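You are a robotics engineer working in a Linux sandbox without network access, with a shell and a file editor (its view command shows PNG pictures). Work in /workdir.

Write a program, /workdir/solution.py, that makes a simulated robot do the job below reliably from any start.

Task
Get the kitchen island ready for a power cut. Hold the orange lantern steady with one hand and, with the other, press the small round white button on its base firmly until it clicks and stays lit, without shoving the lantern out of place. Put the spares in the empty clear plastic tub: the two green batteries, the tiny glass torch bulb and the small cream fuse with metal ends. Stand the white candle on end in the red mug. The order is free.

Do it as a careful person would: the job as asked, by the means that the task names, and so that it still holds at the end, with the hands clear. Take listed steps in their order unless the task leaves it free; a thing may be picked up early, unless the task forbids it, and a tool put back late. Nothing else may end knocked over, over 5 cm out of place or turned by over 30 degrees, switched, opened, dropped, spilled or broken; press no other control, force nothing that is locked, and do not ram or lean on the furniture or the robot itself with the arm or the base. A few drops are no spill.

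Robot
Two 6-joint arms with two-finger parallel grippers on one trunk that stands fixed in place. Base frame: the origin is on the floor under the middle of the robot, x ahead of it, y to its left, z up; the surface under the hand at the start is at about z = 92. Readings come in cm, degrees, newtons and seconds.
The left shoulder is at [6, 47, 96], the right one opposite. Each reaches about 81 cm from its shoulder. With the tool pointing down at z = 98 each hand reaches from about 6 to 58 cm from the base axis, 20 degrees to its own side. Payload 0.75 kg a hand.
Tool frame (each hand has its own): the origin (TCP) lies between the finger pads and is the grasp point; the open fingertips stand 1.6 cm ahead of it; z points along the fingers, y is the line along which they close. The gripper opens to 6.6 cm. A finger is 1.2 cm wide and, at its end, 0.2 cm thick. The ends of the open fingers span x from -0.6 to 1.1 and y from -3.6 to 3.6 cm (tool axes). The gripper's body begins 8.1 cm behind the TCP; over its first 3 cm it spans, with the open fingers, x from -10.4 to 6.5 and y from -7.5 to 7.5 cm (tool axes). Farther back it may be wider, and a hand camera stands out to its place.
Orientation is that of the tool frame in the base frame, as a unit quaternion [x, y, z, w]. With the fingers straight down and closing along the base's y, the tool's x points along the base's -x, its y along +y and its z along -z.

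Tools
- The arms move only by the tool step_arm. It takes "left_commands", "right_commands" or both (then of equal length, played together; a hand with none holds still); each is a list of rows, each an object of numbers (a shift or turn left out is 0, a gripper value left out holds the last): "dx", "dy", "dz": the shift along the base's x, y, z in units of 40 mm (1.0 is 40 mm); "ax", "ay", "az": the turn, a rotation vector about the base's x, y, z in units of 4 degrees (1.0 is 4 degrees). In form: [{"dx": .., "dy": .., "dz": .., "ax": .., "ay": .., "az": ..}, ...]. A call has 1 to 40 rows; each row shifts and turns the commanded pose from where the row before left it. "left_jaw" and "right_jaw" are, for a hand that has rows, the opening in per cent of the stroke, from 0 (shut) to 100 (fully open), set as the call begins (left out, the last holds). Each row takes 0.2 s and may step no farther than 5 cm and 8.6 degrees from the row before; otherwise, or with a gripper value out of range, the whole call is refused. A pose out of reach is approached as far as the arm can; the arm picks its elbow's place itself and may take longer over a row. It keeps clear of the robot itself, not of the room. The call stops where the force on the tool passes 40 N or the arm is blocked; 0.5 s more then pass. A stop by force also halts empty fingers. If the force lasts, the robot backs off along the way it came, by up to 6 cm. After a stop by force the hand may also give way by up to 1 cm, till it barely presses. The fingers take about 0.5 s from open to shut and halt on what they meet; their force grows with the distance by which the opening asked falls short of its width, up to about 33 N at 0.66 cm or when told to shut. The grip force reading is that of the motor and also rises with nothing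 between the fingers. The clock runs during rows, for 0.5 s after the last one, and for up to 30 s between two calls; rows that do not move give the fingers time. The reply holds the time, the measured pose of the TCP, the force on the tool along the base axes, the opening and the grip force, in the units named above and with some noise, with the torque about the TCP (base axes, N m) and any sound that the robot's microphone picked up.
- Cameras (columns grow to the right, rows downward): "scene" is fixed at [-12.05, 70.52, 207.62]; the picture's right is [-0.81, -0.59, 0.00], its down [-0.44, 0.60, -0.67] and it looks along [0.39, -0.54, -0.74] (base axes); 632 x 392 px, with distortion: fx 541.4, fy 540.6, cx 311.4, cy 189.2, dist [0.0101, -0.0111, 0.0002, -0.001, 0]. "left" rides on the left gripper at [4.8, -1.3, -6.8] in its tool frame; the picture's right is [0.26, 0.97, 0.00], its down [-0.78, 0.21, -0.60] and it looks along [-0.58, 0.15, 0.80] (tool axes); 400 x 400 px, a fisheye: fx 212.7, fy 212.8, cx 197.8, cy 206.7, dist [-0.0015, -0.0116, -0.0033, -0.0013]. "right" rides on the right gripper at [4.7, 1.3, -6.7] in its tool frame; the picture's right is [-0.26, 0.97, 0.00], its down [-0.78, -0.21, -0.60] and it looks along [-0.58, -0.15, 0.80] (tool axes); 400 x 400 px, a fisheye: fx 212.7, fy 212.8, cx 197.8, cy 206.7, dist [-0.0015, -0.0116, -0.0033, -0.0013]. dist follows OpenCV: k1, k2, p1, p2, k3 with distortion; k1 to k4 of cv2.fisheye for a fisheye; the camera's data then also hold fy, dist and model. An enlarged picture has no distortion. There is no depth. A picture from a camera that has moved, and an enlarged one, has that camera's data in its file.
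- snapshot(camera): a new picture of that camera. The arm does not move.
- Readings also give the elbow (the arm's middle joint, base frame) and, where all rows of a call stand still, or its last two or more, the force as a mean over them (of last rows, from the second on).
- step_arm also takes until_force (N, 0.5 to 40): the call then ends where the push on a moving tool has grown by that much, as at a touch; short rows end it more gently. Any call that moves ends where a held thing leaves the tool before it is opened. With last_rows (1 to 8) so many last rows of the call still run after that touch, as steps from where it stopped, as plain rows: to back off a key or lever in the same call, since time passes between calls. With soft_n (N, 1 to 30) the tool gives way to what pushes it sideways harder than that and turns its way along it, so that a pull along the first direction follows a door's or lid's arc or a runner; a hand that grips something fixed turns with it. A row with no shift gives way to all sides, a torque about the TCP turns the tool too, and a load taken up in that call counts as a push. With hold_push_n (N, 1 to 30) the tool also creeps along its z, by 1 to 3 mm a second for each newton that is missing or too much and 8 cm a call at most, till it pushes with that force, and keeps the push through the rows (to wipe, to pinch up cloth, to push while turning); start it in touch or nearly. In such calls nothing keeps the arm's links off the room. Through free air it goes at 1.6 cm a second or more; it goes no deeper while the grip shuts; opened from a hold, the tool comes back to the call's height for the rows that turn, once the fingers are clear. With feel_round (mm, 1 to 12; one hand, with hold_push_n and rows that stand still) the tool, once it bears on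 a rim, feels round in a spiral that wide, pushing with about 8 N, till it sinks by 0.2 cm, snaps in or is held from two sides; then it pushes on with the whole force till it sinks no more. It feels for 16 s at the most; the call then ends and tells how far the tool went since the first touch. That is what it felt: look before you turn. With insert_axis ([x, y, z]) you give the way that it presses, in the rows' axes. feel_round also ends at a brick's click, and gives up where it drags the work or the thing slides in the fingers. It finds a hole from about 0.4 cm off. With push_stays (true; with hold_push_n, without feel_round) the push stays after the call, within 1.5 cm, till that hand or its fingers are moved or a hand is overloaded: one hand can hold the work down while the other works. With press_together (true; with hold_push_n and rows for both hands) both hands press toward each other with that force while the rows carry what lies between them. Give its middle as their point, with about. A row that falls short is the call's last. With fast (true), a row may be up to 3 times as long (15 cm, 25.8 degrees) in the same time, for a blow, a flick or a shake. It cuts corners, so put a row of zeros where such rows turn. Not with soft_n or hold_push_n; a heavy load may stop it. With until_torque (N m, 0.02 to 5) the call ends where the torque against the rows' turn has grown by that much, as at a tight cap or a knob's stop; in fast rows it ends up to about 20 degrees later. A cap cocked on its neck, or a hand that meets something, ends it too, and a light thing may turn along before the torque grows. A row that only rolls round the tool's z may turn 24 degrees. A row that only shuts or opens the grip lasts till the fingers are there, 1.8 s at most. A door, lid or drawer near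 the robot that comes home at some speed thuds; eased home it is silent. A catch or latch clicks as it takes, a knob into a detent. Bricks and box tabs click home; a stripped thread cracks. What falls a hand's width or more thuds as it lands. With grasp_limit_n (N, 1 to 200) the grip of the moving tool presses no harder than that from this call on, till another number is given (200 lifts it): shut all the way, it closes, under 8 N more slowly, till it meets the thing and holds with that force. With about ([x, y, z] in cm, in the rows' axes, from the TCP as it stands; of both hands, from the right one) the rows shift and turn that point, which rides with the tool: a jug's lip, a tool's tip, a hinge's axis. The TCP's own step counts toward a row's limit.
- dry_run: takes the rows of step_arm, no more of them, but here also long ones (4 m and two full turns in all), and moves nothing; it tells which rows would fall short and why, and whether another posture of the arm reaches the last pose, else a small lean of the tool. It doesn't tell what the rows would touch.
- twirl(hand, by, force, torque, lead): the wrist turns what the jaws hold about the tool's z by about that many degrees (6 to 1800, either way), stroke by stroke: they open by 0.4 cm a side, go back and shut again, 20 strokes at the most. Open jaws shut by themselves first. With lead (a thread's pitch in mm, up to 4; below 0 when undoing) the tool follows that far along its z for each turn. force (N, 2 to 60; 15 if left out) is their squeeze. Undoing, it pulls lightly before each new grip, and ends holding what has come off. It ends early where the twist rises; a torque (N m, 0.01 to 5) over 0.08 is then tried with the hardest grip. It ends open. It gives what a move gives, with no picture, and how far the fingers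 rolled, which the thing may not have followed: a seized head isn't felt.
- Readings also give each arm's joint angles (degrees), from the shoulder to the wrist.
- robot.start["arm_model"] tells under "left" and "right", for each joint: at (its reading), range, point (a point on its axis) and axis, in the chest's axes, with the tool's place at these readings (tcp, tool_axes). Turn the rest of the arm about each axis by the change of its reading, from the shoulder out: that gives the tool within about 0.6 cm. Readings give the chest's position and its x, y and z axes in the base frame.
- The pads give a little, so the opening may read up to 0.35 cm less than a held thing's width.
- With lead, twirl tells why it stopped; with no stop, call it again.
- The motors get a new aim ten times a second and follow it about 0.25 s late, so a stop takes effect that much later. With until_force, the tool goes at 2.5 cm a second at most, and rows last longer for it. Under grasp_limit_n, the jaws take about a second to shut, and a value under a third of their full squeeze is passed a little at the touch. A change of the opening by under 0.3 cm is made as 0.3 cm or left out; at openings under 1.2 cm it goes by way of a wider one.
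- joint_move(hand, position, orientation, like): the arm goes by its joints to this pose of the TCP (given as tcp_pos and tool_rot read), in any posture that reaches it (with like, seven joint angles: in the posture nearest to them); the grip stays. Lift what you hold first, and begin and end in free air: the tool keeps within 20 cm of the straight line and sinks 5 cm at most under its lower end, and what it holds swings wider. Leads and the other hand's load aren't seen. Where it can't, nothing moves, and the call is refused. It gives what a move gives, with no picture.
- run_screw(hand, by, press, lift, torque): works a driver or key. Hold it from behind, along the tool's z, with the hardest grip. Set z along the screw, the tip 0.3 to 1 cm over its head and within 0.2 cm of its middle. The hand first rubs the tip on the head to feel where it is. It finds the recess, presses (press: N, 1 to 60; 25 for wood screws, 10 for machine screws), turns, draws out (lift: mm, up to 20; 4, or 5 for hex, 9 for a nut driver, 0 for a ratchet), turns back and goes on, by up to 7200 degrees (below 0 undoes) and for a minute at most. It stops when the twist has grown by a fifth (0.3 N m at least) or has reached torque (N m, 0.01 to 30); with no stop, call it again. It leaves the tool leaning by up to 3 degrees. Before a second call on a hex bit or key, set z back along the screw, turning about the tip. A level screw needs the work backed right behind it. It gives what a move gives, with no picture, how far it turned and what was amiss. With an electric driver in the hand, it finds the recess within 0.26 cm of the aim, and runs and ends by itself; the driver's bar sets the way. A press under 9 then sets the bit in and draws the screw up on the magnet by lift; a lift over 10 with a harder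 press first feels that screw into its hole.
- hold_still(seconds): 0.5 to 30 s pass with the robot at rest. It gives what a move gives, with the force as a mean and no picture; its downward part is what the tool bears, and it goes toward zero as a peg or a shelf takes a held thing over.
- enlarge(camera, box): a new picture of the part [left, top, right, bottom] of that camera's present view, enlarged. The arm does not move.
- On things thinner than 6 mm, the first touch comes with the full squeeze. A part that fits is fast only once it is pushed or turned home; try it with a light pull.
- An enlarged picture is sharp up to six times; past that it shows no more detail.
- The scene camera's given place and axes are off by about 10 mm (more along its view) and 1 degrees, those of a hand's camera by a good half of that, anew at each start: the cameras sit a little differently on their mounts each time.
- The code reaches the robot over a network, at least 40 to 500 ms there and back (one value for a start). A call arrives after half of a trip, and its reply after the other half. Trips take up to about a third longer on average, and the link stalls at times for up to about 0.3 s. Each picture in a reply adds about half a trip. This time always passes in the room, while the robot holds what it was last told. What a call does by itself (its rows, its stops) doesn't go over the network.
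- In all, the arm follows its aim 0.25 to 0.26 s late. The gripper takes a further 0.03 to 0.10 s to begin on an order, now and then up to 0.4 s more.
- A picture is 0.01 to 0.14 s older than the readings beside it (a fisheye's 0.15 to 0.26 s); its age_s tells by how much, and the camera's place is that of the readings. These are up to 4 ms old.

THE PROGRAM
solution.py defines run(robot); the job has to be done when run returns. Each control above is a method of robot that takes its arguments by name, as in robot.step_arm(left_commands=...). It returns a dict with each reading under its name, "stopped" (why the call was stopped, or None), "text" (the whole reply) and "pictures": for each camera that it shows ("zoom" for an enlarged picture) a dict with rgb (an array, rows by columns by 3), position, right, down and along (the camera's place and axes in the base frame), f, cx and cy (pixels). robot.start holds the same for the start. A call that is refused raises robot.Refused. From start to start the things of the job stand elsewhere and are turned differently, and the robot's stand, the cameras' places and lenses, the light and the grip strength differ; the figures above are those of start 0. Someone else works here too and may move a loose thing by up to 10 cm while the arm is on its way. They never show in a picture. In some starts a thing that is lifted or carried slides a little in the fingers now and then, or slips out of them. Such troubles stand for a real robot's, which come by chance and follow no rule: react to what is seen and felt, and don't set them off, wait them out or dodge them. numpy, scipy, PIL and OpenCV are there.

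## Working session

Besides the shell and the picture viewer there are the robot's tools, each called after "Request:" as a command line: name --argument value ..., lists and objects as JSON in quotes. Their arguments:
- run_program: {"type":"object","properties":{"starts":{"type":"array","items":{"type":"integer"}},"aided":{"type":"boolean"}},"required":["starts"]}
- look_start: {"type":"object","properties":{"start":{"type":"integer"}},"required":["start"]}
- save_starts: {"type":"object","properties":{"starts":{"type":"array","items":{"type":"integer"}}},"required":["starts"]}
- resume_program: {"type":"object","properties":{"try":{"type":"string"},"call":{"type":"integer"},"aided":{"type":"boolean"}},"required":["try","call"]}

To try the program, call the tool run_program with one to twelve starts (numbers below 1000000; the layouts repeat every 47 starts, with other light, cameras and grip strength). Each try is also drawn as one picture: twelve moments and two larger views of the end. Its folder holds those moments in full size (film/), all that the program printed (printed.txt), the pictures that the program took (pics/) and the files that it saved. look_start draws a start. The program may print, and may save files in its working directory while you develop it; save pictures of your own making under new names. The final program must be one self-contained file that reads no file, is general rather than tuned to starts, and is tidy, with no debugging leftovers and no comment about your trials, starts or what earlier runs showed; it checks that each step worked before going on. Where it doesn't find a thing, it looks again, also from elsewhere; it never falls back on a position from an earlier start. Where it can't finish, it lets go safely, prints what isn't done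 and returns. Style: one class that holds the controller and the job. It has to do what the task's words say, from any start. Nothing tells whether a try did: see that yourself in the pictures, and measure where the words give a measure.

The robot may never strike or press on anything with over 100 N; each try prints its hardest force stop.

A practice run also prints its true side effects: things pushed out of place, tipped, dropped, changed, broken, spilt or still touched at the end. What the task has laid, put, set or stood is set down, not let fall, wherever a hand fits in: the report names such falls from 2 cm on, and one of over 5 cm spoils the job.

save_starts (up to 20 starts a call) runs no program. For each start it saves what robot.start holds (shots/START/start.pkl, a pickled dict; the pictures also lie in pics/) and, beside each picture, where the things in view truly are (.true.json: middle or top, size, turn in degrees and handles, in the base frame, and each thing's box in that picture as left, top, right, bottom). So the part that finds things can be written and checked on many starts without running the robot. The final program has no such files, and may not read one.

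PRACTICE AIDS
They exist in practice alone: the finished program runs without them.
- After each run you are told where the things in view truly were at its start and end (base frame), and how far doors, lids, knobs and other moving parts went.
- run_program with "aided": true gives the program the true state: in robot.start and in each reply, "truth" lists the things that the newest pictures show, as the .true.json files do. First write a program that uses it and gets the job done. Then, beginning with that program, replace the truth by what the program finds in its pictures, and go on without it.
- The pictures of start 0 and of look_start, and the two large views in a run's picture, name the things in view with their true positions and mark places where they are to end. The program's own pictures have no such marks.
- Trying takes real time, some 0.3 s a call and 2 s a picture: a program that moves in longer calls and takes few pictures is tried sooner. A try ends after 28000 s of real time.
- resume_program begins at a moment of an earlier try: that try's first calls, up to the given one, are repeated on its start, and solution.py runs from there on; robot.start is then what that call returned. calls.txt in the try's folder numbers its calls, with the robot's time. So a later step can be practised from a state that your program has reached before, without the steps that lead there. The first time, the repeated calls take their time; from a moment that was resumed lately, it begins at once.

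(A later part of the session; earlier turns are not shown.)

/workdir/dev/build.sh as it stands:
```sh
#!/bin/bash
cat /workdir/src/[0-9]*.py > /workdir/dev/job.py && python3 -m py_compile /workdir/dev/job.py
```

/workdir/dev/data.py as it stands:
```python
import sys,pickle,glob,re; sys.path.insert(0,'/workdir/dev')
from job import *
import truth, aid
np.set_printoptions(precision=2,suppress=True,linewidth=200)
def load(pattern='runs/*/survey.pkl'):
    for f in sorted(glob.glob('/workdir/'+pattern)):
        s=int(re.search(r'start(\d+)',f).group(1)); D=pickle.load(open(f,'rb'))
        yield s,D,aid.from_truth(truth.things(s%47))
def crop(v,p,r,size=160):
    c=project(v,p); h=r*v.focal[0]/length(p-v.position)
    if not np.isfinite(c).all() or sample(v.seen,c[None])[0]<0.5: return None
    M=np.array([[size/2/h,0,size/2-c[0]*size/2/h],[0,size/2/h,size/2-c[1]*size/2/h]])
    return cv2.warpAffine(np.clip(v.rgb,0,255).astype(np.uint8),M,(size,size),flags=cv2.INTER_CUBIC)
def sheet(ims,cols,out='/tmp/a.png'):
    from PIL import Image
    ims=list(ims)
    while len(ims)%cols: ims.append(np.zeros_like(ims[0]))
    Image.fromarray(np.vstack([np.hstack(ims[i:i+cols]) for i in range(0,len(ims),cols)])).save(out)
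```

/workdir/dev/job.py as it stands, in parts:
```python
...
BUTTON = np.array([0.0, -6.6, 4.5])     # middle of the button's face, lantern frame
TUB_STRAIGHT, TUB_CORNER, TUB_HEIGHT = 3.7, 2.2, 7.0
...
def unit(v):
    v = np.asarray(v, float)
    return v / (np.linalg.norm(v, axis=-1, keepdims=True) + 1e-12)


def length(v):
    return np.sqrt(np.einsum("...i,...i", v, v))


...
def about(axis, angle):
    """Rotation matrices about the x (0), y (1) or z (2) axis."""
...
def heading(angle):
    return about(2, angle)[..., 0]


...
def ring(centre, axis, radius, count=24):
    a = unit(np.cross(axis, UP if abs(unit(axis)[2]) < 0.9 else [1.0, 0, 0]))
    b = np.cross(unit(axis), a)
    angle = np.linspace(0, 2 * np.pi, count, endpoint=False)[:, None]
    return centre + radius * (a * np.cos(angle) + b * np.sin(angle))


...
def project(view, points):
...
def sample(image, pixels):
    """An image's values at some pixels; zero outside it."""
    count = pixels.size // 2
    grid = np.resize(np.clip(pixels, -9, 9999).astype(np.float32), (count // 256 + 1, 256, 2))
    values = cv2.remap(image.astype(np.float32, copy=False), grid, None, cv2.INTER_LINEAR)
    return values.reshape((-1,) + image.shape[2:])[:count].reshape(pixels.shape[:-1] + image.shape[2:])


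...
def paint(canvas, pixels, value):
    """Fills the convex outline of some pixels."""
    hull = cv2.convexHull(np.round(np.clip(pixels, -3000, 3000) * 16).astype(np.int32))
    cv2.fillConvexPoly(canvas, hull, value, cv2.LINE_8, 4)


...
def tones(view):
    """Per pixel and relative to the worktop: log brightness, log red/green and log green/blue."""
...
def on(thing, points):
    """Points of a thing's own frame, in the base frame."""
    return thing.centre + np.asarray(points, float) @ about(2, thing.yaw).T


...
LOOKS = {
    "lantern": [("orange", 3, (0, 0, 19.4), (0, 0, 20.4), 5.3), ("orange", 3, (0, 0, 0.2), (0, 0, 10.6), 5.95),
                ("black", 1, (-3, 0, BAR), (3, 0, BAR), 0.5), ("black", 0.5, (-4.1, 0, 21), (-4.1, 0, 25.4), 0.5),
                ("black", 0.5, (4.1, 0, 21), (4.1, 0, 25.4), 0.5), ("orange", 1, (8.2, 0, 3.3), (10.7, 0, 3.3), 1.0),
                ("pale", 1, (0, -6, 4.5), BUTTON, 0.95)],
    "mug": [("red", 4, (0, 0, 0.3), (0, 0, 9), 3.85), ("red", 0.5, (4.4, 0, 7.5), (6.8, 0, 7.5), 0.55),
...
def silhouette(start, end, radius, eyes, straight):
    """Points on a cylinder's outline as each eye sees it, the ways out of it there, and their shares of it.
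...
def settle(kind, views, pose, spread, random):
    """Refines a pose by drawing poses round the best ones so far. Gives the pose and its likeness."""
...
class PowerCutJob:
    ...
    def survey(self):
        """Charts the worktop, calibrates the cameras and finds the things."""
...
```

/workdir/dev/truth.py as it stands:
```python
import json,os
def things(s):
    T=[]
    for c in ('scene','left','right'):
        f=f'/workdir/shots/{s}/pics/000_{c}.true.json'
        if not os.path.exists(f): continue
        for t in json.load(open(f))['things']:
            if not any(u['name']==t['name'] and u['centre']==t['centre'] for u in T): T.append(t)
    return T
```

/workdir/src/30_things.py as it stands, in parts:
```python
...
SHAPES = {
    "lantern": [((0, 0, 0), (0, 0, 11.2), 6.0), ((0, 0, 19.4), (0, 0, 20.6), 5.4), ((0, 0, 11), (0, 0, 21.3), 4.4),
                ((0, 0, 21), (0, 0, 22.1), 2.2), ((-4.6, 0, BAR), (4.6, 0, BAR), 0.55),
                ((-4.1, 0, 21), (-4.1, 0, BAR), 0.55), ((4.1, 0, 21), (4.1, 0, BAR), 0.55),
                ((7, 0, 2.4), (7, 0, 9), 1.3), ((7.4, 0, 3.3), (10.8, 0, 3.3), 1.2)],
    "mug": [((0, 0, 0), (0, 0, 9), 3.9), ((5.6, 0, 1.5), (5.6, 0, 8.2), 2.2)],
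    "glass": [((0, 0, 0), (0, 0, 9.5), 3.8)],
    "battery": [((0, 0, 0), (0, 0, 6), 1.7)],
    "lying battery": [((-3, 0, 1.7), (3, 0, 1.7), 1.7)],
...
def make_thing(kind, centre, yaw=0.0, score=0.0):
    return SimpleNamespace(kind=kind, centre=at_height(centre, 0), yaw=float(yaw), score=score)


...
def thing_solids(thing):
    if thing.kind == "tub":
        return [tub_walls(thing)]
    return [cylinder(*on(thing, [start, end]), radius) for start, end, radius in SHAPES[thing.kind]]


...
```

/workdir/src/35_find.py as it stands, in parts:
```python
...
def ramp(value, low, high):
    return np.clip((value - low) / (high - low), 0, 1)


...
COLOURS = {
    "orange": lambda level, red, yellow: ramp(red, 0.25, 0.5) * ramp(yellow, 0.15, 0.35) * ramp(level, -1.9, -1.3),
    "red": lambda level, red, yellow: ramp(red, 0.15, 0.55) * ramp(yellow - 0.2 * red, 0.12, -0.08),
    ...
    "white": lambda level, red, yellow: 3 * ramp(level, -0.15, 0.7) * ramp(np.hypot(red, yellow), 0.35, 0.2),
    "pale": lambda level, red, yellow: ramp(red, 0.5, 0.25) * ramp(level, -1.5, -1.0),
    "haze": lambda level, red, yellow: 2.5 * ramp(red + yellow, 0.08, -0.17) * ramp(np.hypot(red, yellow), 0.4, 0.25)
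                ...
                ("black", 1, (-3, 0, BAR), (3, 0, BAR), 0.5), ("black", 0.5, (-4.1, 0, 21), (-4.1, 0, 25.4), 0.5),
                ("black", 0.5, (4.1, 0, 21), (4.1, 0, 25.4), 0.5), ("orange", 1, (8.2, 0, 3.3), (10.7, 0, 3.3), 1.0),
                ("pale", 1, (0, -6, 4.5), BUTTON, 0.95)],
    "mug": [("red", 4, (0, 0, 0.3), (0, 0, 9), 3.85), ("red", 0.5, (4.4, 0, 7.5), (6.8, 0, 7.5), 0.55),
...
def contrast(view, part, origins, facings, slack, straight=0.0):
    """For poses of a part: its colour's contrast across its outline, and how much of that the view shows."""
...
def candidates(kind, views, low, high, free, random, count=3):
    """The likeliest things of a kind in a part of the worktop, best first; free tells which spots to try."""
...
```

View /tmp/a.png

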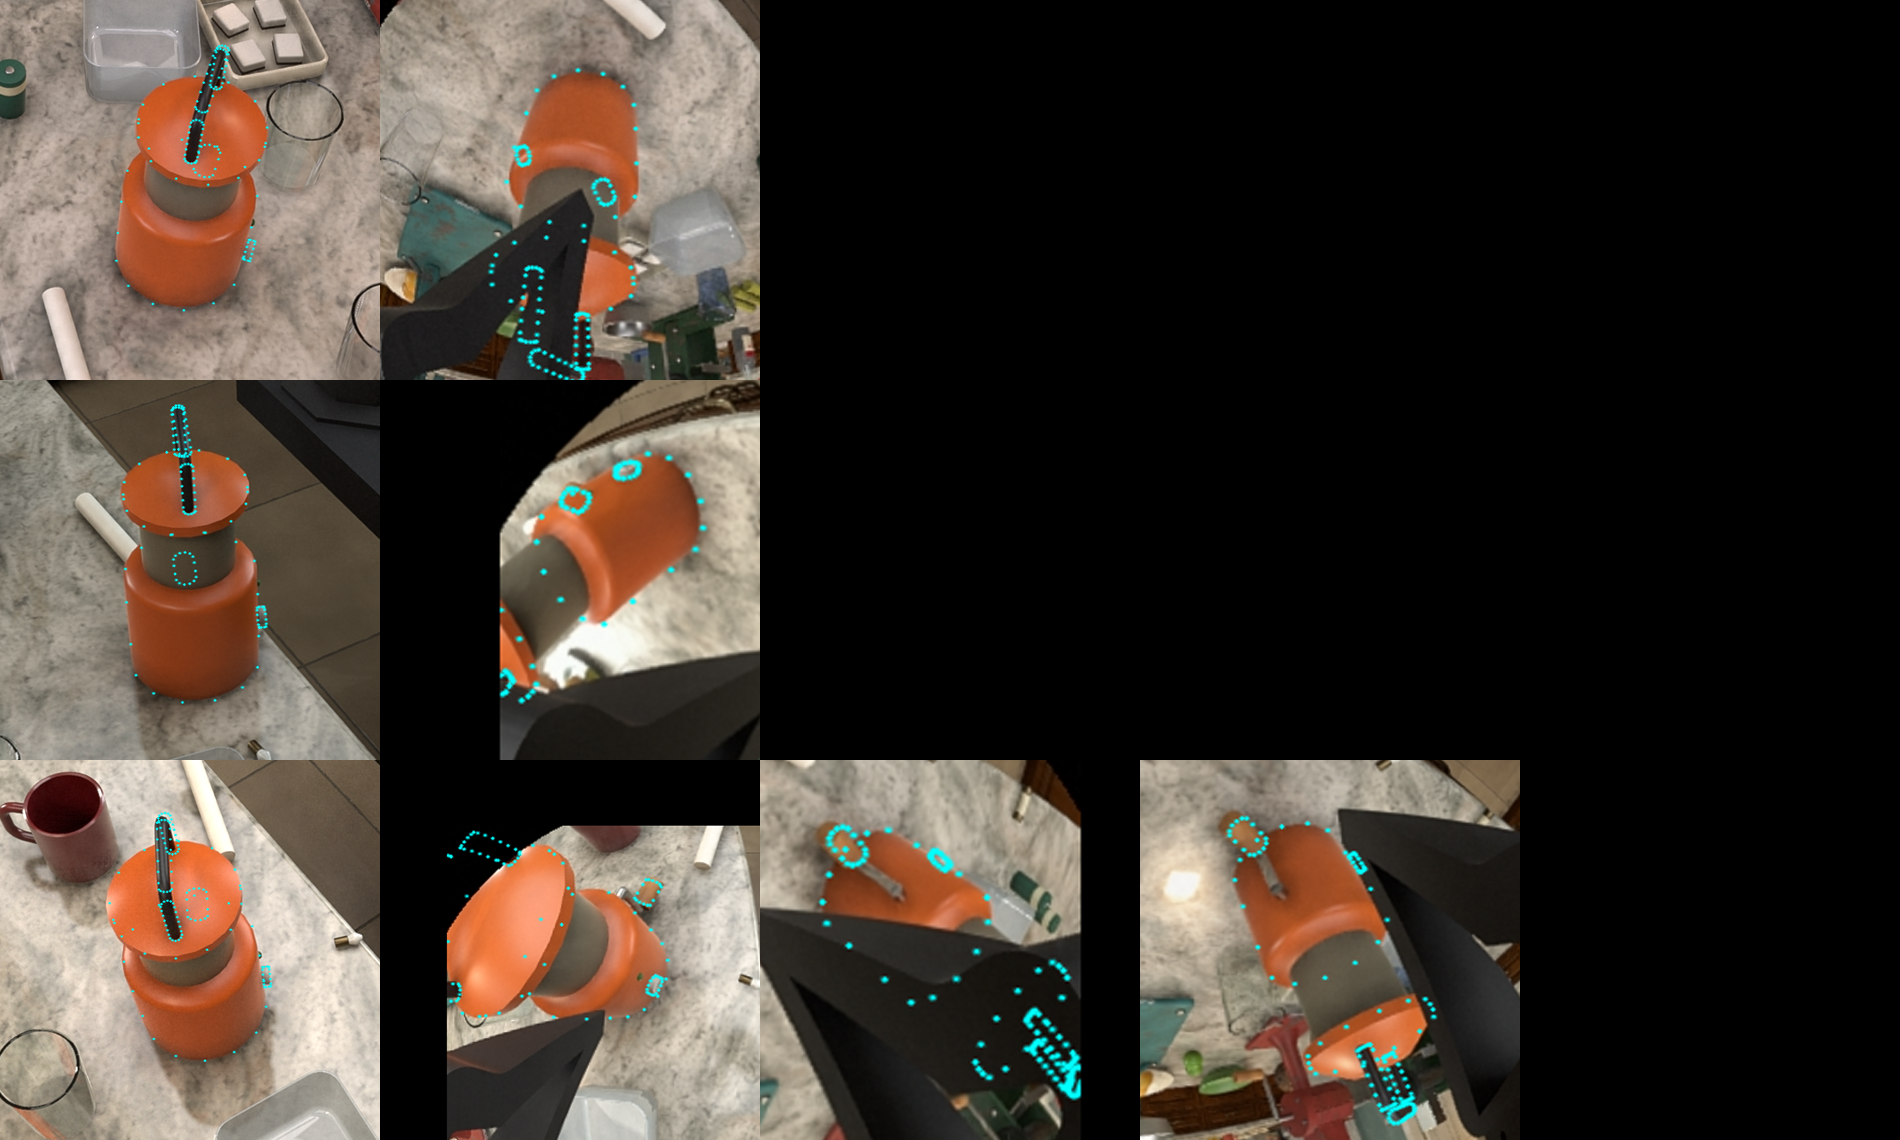

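```bash
cd /workdir; cat >> dev/data.py <<'E'
def draw(v,t,im,parts=None):
    for part in parts or LOOKS[t.kind]:
        eye=(v.position-t.centre)@about(2,t.yaw)
        P,_,sh=silhouette(np.array(part[2],float),np.array(part[3],float),part[4],eye[None],TUB_STRAIGHT*(t.kind=='tub'))
        for p in project(v,on(t,P[0]))[sh[0]>0]: cv2.circle(im,tuple(np.round(np.clip(p,-999,9999)*16).astype(int).tolist()),8,(0,255,255),-1,cv2.LINE_AA,4)
def shown(v,t,p,r,size,parts=None):
    im=np.clip(v.rgb,0,255).astype(np.uint8); draw(v,t,im,parts)
    return crop(SimpleNamespace(**{**vars(v),'rgb':im}),p,r,size)
E
cat > /tmp/t.py <<'E'
import sys; sys.path.insert(0,'/workdir/dev')
from data import *
rnd=np.random.default_rng(0); ims=[]
parts=[('wood',1,(8.1,0,2.6),(10.9,0,2.6),1.0),('pale',1,(7.2,0,3.6),(7.2,0,8),0.5)]
for s,D,T in load():
    t=[t for t in T if t.kind=='lantern'][0]
    p,sc=settle('lantern',D['views'],np.r_[t.centre[:2],t.yaw],0.5,rnd); L=make_thing('lantern',p,p[2])
    for v in D['views']:
        k=on(L,[9.5,0,2.6])
        if unit(v.position-k)@heading(L.yaw)>0.0:
            x=shown(v,L,on(L,[8,0,5]),6,240,parts)
            if x is not None: ims.append(x); print(s,sample(tones(v),project(v,on(L,[[9.5,0,2.6],[7.2,0,5.5],[0,0,5]]))).ravel())
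sheet(ims[:21],7)
E
python3 /tmp/t.py
```

```text
1 [-1.33  0.2   0.09 -0.82  0.35  0.17 -0.48  0.44  0.2 ]
10 [-0.22  0.27  0.28 -0.46  0.04  0.04 -0.22  0.52  0.22]
25 [-0.37  0.28  0.35 -0.5   0.07  0.04 -0.42  0.66  0.6 ]
25 [-0.37  0.32  0.32 -0.69  0.15  0.12 -0.31  0.52  0.2 ]
15 [-0.37  0.3   0.36 -0.45  0.13  0.11 -0.36  0.59  0.46]
20 [-0.26  0.3   0.39 -0.51  0.1   0.07 -0.64  0.68  0.69]
20 [-0.35  0.31  0.37 -0.53  0.15  0.07 -0.59  0.67  0.6 ]
28 [-0.49  0.3   0.38 -0.52  0.12  0.05 -1.77 -0.04  0.1 ]
28 [-0.29  0.28  0.3  -0.48  0.1   0.05 -1.4   0.02  0.06]
28 [-0.31  0.28  0.3  -0.5   0.11  0.09 -0.26  0.49  0.19]
18 [-0.2   0.31  0.33 -0.55  0.16  0.14 -0.5   0.45  0.19]
18 [-0.22  0.28  0.38 -0.52  0.12  0.1  -0.55  0.66  0.58]
5 [-0.34  0.31  0.39 -0.44  0.07  0.07 -0.63  0.66  0.59]
5 [-0.29  0.3   0.33 -0.5   0.1   0.06 -0.36  0.6   0.42]
11 [-0.72  0.34  0.45 -0.68  0.19  0.15 -0.59  0.64  0.6 ]
11 [-0.29  0.26  0.3  -0.47  0.06  0.05 -0.53  0.57  0.43]
11 [-0.37  0.3   0.32 -0.66  0.17  0.16 -1.3  -0.01 -0.03]
```

View /tmp/a.png

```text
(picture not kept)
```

```bash
cd /workdir; python3 - <<'E'
p='/workdir/src/35_find.py'; s=open(p).read()
s=s.replace('''    "pale": lambda level, red, yellow: ramp(red, 0.5, 0.25) * ramp(level, -1.5, -1.0),''','''    "pale": lambda level, red, yellow: ramp(red, 0.45, 0.22) * ramp(level, -1.5, -1.0),
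    "wood": lambda level, red, yellow: ramp(red, 0.08, 0.22) * ramp(red, 0.55, 0.4) * ramp(yellow, 0.1, 0.27) * ramp(level, -1.3, -0.9),''')
s=s.replace('''ramp(red, 0.25, 0.5) * ramp(yellow, 0.15, 0.35) * ramp(level, -1.9, -1.3),''','''ramp(red, 0.22, 0.48) * ramp(yellow, 0.02, 0.25) * ramp(level, -1.9, -1.3),''')
s=s.replace('''("black", 0.5, (4.1, 0, 21), (4.1, 0, 25.4), 0.5), ("orange", 1, (8.2, 0, 3.3), (10.7, 0, 3.3), 1.0),
                ("pale", 1, (0, -6, 4.5), BUTTON, 0.95)],''','''("black", 0.5, (4.1, 0, 21), (4.1, 0, 25.4), 0.5), ("wood", 0.7, (8.1, 0, 2.6), (10.9, 0, 2.6), 1.0),
                ("pale", 0.3, (7.2, 0, 3.6), (7.2, 0, 8), 0.5), ("pale", 0.7, (0, -6, 4.5), BUTTON, 0.95)],''')
s+='''

def facing_evidence(lantern, views):
    """How surely the views show the lantern's crank and button on this side rather than the opposite one."""
    facings, evidence = about(2, lantern.yaw + np.array([0, 180])), np.zeros(2)
    for part in LOOKS["lantern"][-3:]:
        for view in views:
            fits, shown = contrast(view, part, np.array([lantern.centre] * 2), facings, 0.35)
            toward = unit(view.position - lantern.centre - facings @ part[3]) * (facings @ unit(np.multiply(part[3], [1, 1, 0])))
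            evidence += part[1] * (fits - 0.35 * shown) * ramp(toward.sum(1), 0.1, 0.3)
    return evidence[0] - evidence[1]


def hiding(view, things):
    """A view in which what some things cover counts as unseen."""
    seen = view.seen.copy()
    for thing in things:
        for start, end, radius in SHAPES[thing.kind]:
            ends = on(thing, [start, end])
            rims = np.vstack([ring(tip, ends[1] - ends[0], radius + 0.2) for tip in ends])
            if (unit(rims - view.position) @ view.axes[:, 2]).min() > 0:
                paint(seen, project(view, rims), 0)
    return SimpleNamespace(**{**vars(view), "seen": seen, "cues": {"tones": tones(view)}})
'''
open(p,'w').write(s)
p='/workdir/src/30_things.py'; s=open(p).read()
s=s.replace("((7, 0, 2.4), (7, 0, 9), 1.3), ((7.4, 0, 3.3), (10.8, 0, 3.3), 1.2)],","((7, 0, 2), (7, 0, 8.5), 0.9), ((7.4, 0, 2.6), (10.9, 0, 2.6), 1.05)],")
s=s.replace('''    "glass": [((0, 0, 0), (0, 0, 9.5), 3.8)],\n''','''    "tub": [((0, 0, 0), (0, 0, TUB_HEIGHT), TUB_STRAIGHT + TUB_CORNER)],\n''')
open(p,'w').write(s)
E
dev/build.sh; cat > dev/evalfind.py <<'E'
import sys,time; sys.path.insert(0,'/workdir/dev')
from data import *
mode=sys.argv[1] if len(sys.argv)>1 else 'all'
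rnd=np.random.default_rng(0)
for s,D,T in load(sys.argv[2] if len(sys.argv)>2 else 'runs/*/survey.pkl'):
    views={'all':D['views'],'scene':D['views'][:1],'hand':D['views'][1:]}[mode]; e=max(D['edge'],29); known=[]; out=''; t0=time.time()
    for k in 'lantern','mug','battery','battery','tub','candle','fuse','bulb':
        vs=[hiding(v,known) for v in views]
        free=lambda p:np.all([np.ones(p.shape[:-1],bool)]+[x(p)>0.5 for t in known for x in thing_solids(t)],axis=0)
        C=candidates(k,vs,np.array([e-1,-62]),np.array([e+31,62]),free,rnd)
        if not C: out+=f' {k[:3]} NONE'; continue
        c=C[0]; known.append(c); ev=''
        if k=='lantern':
            x=facing_evidence(c,vs); ev=f' ev{abs(x):.1f}'
            if x<0: c.yaw+=180
        second=max([u.score for u in C if length(u.centre-c.centre)>(9 if k=='candle' else 3)]+[0])
        tt=[t for t in T if t.kind==k and length(t.centre-c.centre)<(4 if k=='candle' else 1.6)]
        if tt:
            per={'tub':90,'fuse':180,'candle':180,'bulb':180,'battery':1}.get(k,360); dy=(c.yaw-tt[0].yaw+per/2)%per-per/2
            out+=f' {k[:3]} {c.score:.2f}/{second:.2f} {length(c.centre-tt[0].centre):.1f}'+(f' YAW{dy:.0f}' if abs(dy)>6 else '')+ev
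        else: out+=f' {k[:3]} WRONG {c.score:.2f}@{c.centre[0]-e:.0f},{c.centre[1]:.0f}'
    print(f'{s:2d} {time.time()-t0:.0f}s',out)
E
(python3 dev/evalfind.py all > /tmp/o1 &  python3 dev/evalfind.py scene >/tmp/o2; wait); cat /tmp/o1; echo; cat /tmp/o2
```

```text
 2 8s  lan 0.69/0.12 0.5 ev2.0 mug 0.51/0.00 0.0 bat 0.57/0.55 0.4 bat 0.55/0.15 0.7 tub 0.69/0.23 0.2 can 0.93/0.50 0.3 fus 0.52/0.21 0.6 bul 0.73/0.29 0.3
 1 6s  lan 0.64/0.27 0.4 ev1.6 mug 0.59/0.00 0.7 bat 0.54/0.43 0.3 bat 0.43/0.14 0.5 tub 0.71/0.27 0.7 can 0.87/0.00 1.2 fus 0.61/0.21 0.2 bul WRONG 0.59@19,9
10 7s  lan 0.66/0.08 0.9 ev1.2 mug 0.56/0.00 0.8 bat 0.54/0.52 0.8 bat 0.52/0.20 0.7 tub 0.66/0.16 0.4 can 0.66/0.00 2.7 fus 0.52/0.00 0.6 bul 0.71/0.00 0.7
25 7s  lan 0.69/0.09 0.3 ev2.0 mug 0.46/0.11 0.4 bat 0.54/0.52 0.3 bat 0.52/0.14 0.3 tub 0.71/0.22 0.9 can 0.92/0.00 0.2 fus 0.49/0.19 0.3 bul 0.65/0.27 0.5
15 4s  lan 0.68/0.16 0.2 ev1.3 mug 0.50/0.16 0.3 bat 0.46/0.44 0.3 bat 0.44/0.21 0.3 tub 0.63/0.16 0.7 can 0.94/0.00 0.4 fus 0.51/0.23 0.3 bul 0.61/0.00 0.4
20 7s  lan 0.61/0.10 0.5 ev2.0 mug 0.47/0.00 0.8 bat 0.46/0.37 0.4 bat 0.39/0.27 0.4 tub 0.61/0.16 0.9 can 0.90/0.00 0.5 fus 0.51/0.22 0.3 bul 0.67/0.00 0.3
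28 8s  lan 0.67/0.10 0.7 ev2.1 mug 0.58/0.00 0.9 bat 0.45/0.37 0.6 bat 0.37/0.09 0.8 tub 0.62/0.22 1.2 can 0.90/0.00 0.6 fus 0.51/0.22 0.6 bul 0.70/0.00 0.8 YAW8
18 7s  lan 0.74/0.07 0.8 ev2.4 mug 0.48/0.00 0.6 bat 0.57/0.57 0.6 bat 0.57/0.00 0.6 tub 0.65/0.17 0.8 can 0.83/0.49 0.5 fus 0.50/0.18 0.5 bul 0.76/0.00 0.5
 5 7s  lan 0.63/0.00 0.4 ev1.7 mug 0.57/0.00 0.3 bat 0.62/0.51 0.4 bat 0.52/0.19 0.5 tub 0.66/0.27 0.3 can 0.90/0.00 0.7 fus 0.57/0.00 0.2 bul 0.68/0.00 0.2
11 7s  lan 0.74/0.13 0.2 ev1.5 mug 0.52/0.00 0.2 bat 0.50/0.46 0.4 bat 0.46/0.07 0.4 tub 0.62/0.24 0.4 can 0.87/0.00 0.2 fus 0.53/0.26 0.3 bul 0.68/0.40 0.1

 2 1s  lan 0.63/0.11 0.5 ev0.4 mug WRONG 0.38@14,-35 bat 0.65/0.64 0.6 bat 0.64/0.36 0.5 tub 0.89/0.33 0.1 can 0.93/0.63 0.3 fus 0.56/0.22 0.6 bul 0.74/0.34 0.3
 1 1s  lan 0.57/0.28 0.4 ev0.4 mug WRONG 0.19@21,-26 bat 0.38/0.35 0.3 bat 0.35/0.00 0.3 tub 0.41/0.13 0.4 can 0.68/0.36 1.1 fus 0.55/0.18 0.2 bul WRONG 0.29@31,5
10 1s  lan 0.64/0.15 1.0 ev0.6 mug 0.46/0.00 0.8 YAW-9 bat 0.76/0.67 0.9 bat 0.67/0.35 0.7 tub WRONG 0.34@22,10 can 0.90/0.44 1.0 fus 0.47/0.22 0.7 bul 0.67/0.00 0.7 YAW-7
25 1s  lan 0.74/0.17 0.1 ev0.4 mug 0.55/0.18 0.5 bat 0.59/0.57 0.3 bat 0.56/0.00 0.3 tub 0.84/0.35 1.0 can 0.89/0.00 1.5 fus 0.54/0.20 0.3 bul 0.73/0.38 0.5
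15 1s  lan 0.60/0.16 0.2 ev0.3 mug 0.46/0.10 0.4 bat 0.50/0.43 0.3 bat 0.43/0.29 0.3 tub 0.41/0.14 0.7 can 1.00/0.33 0.4 fus 0.50/0.21 0.3 bul 0.53/0.00 0.3
20 1s  lan 0.54/0.08 0.6 ev0.4 mug 0.48/0.00 0.4 bat 0.34/0.30 0.5 bat 0.29/0.00 0.9 tub 0.51/0.24 0.8 can 0.95/0.38 0.4 fus 0.44/0.20 0.3 bul 0.59/0.00 0.3 YAW11
28 1s  lan 0.65/0.15 0.8 ev0.5 mug 0.64/0.00 1.0 bat 0.34/0.29 1.4 bat 0.29/0.00 1.0 tub 0.34/0.20 1.5 can 0.90/0.44 1.2 fus 0.51/0.00 0.7 bul WRONG 0.44@7,-11
18 1s  lan 0.71/0.07 0.8 ev0.4 mug 0.53/0.00 0.5 bat 0.72/0.69 0.7 bat 0.69/0.35 0.7 tub 0.82/0.22 0.2 can 0.99/0.65 0.6 fus 0.47/0.19 0.5 bul 0.84/0.44 0.5
 5 1s  lan 0.57/0.10 0.4 ev0.4 mug 0.56/0.31 0.4 bat 0.50/0.50 0.3 bat 0.52/0.00 0.2 tub 0.92/0.50 0.3 can 0.92/0.00 0.1 fus 0.64/0.18 0.2 bul 0.73/0.43 0.2
11 1s  lan 0.75/0.23 0.3 ev0.4 mug 0.54/0.25 0.2 YAW140 bat 0.43/0.33 0.4 bat 0.41/0.09 0.4 tub 0.79/0.38 0.3 can 0.88/0.50 0.2 fus 0.45/0.00 0.3 bul 0.61/0.00 0.2
```

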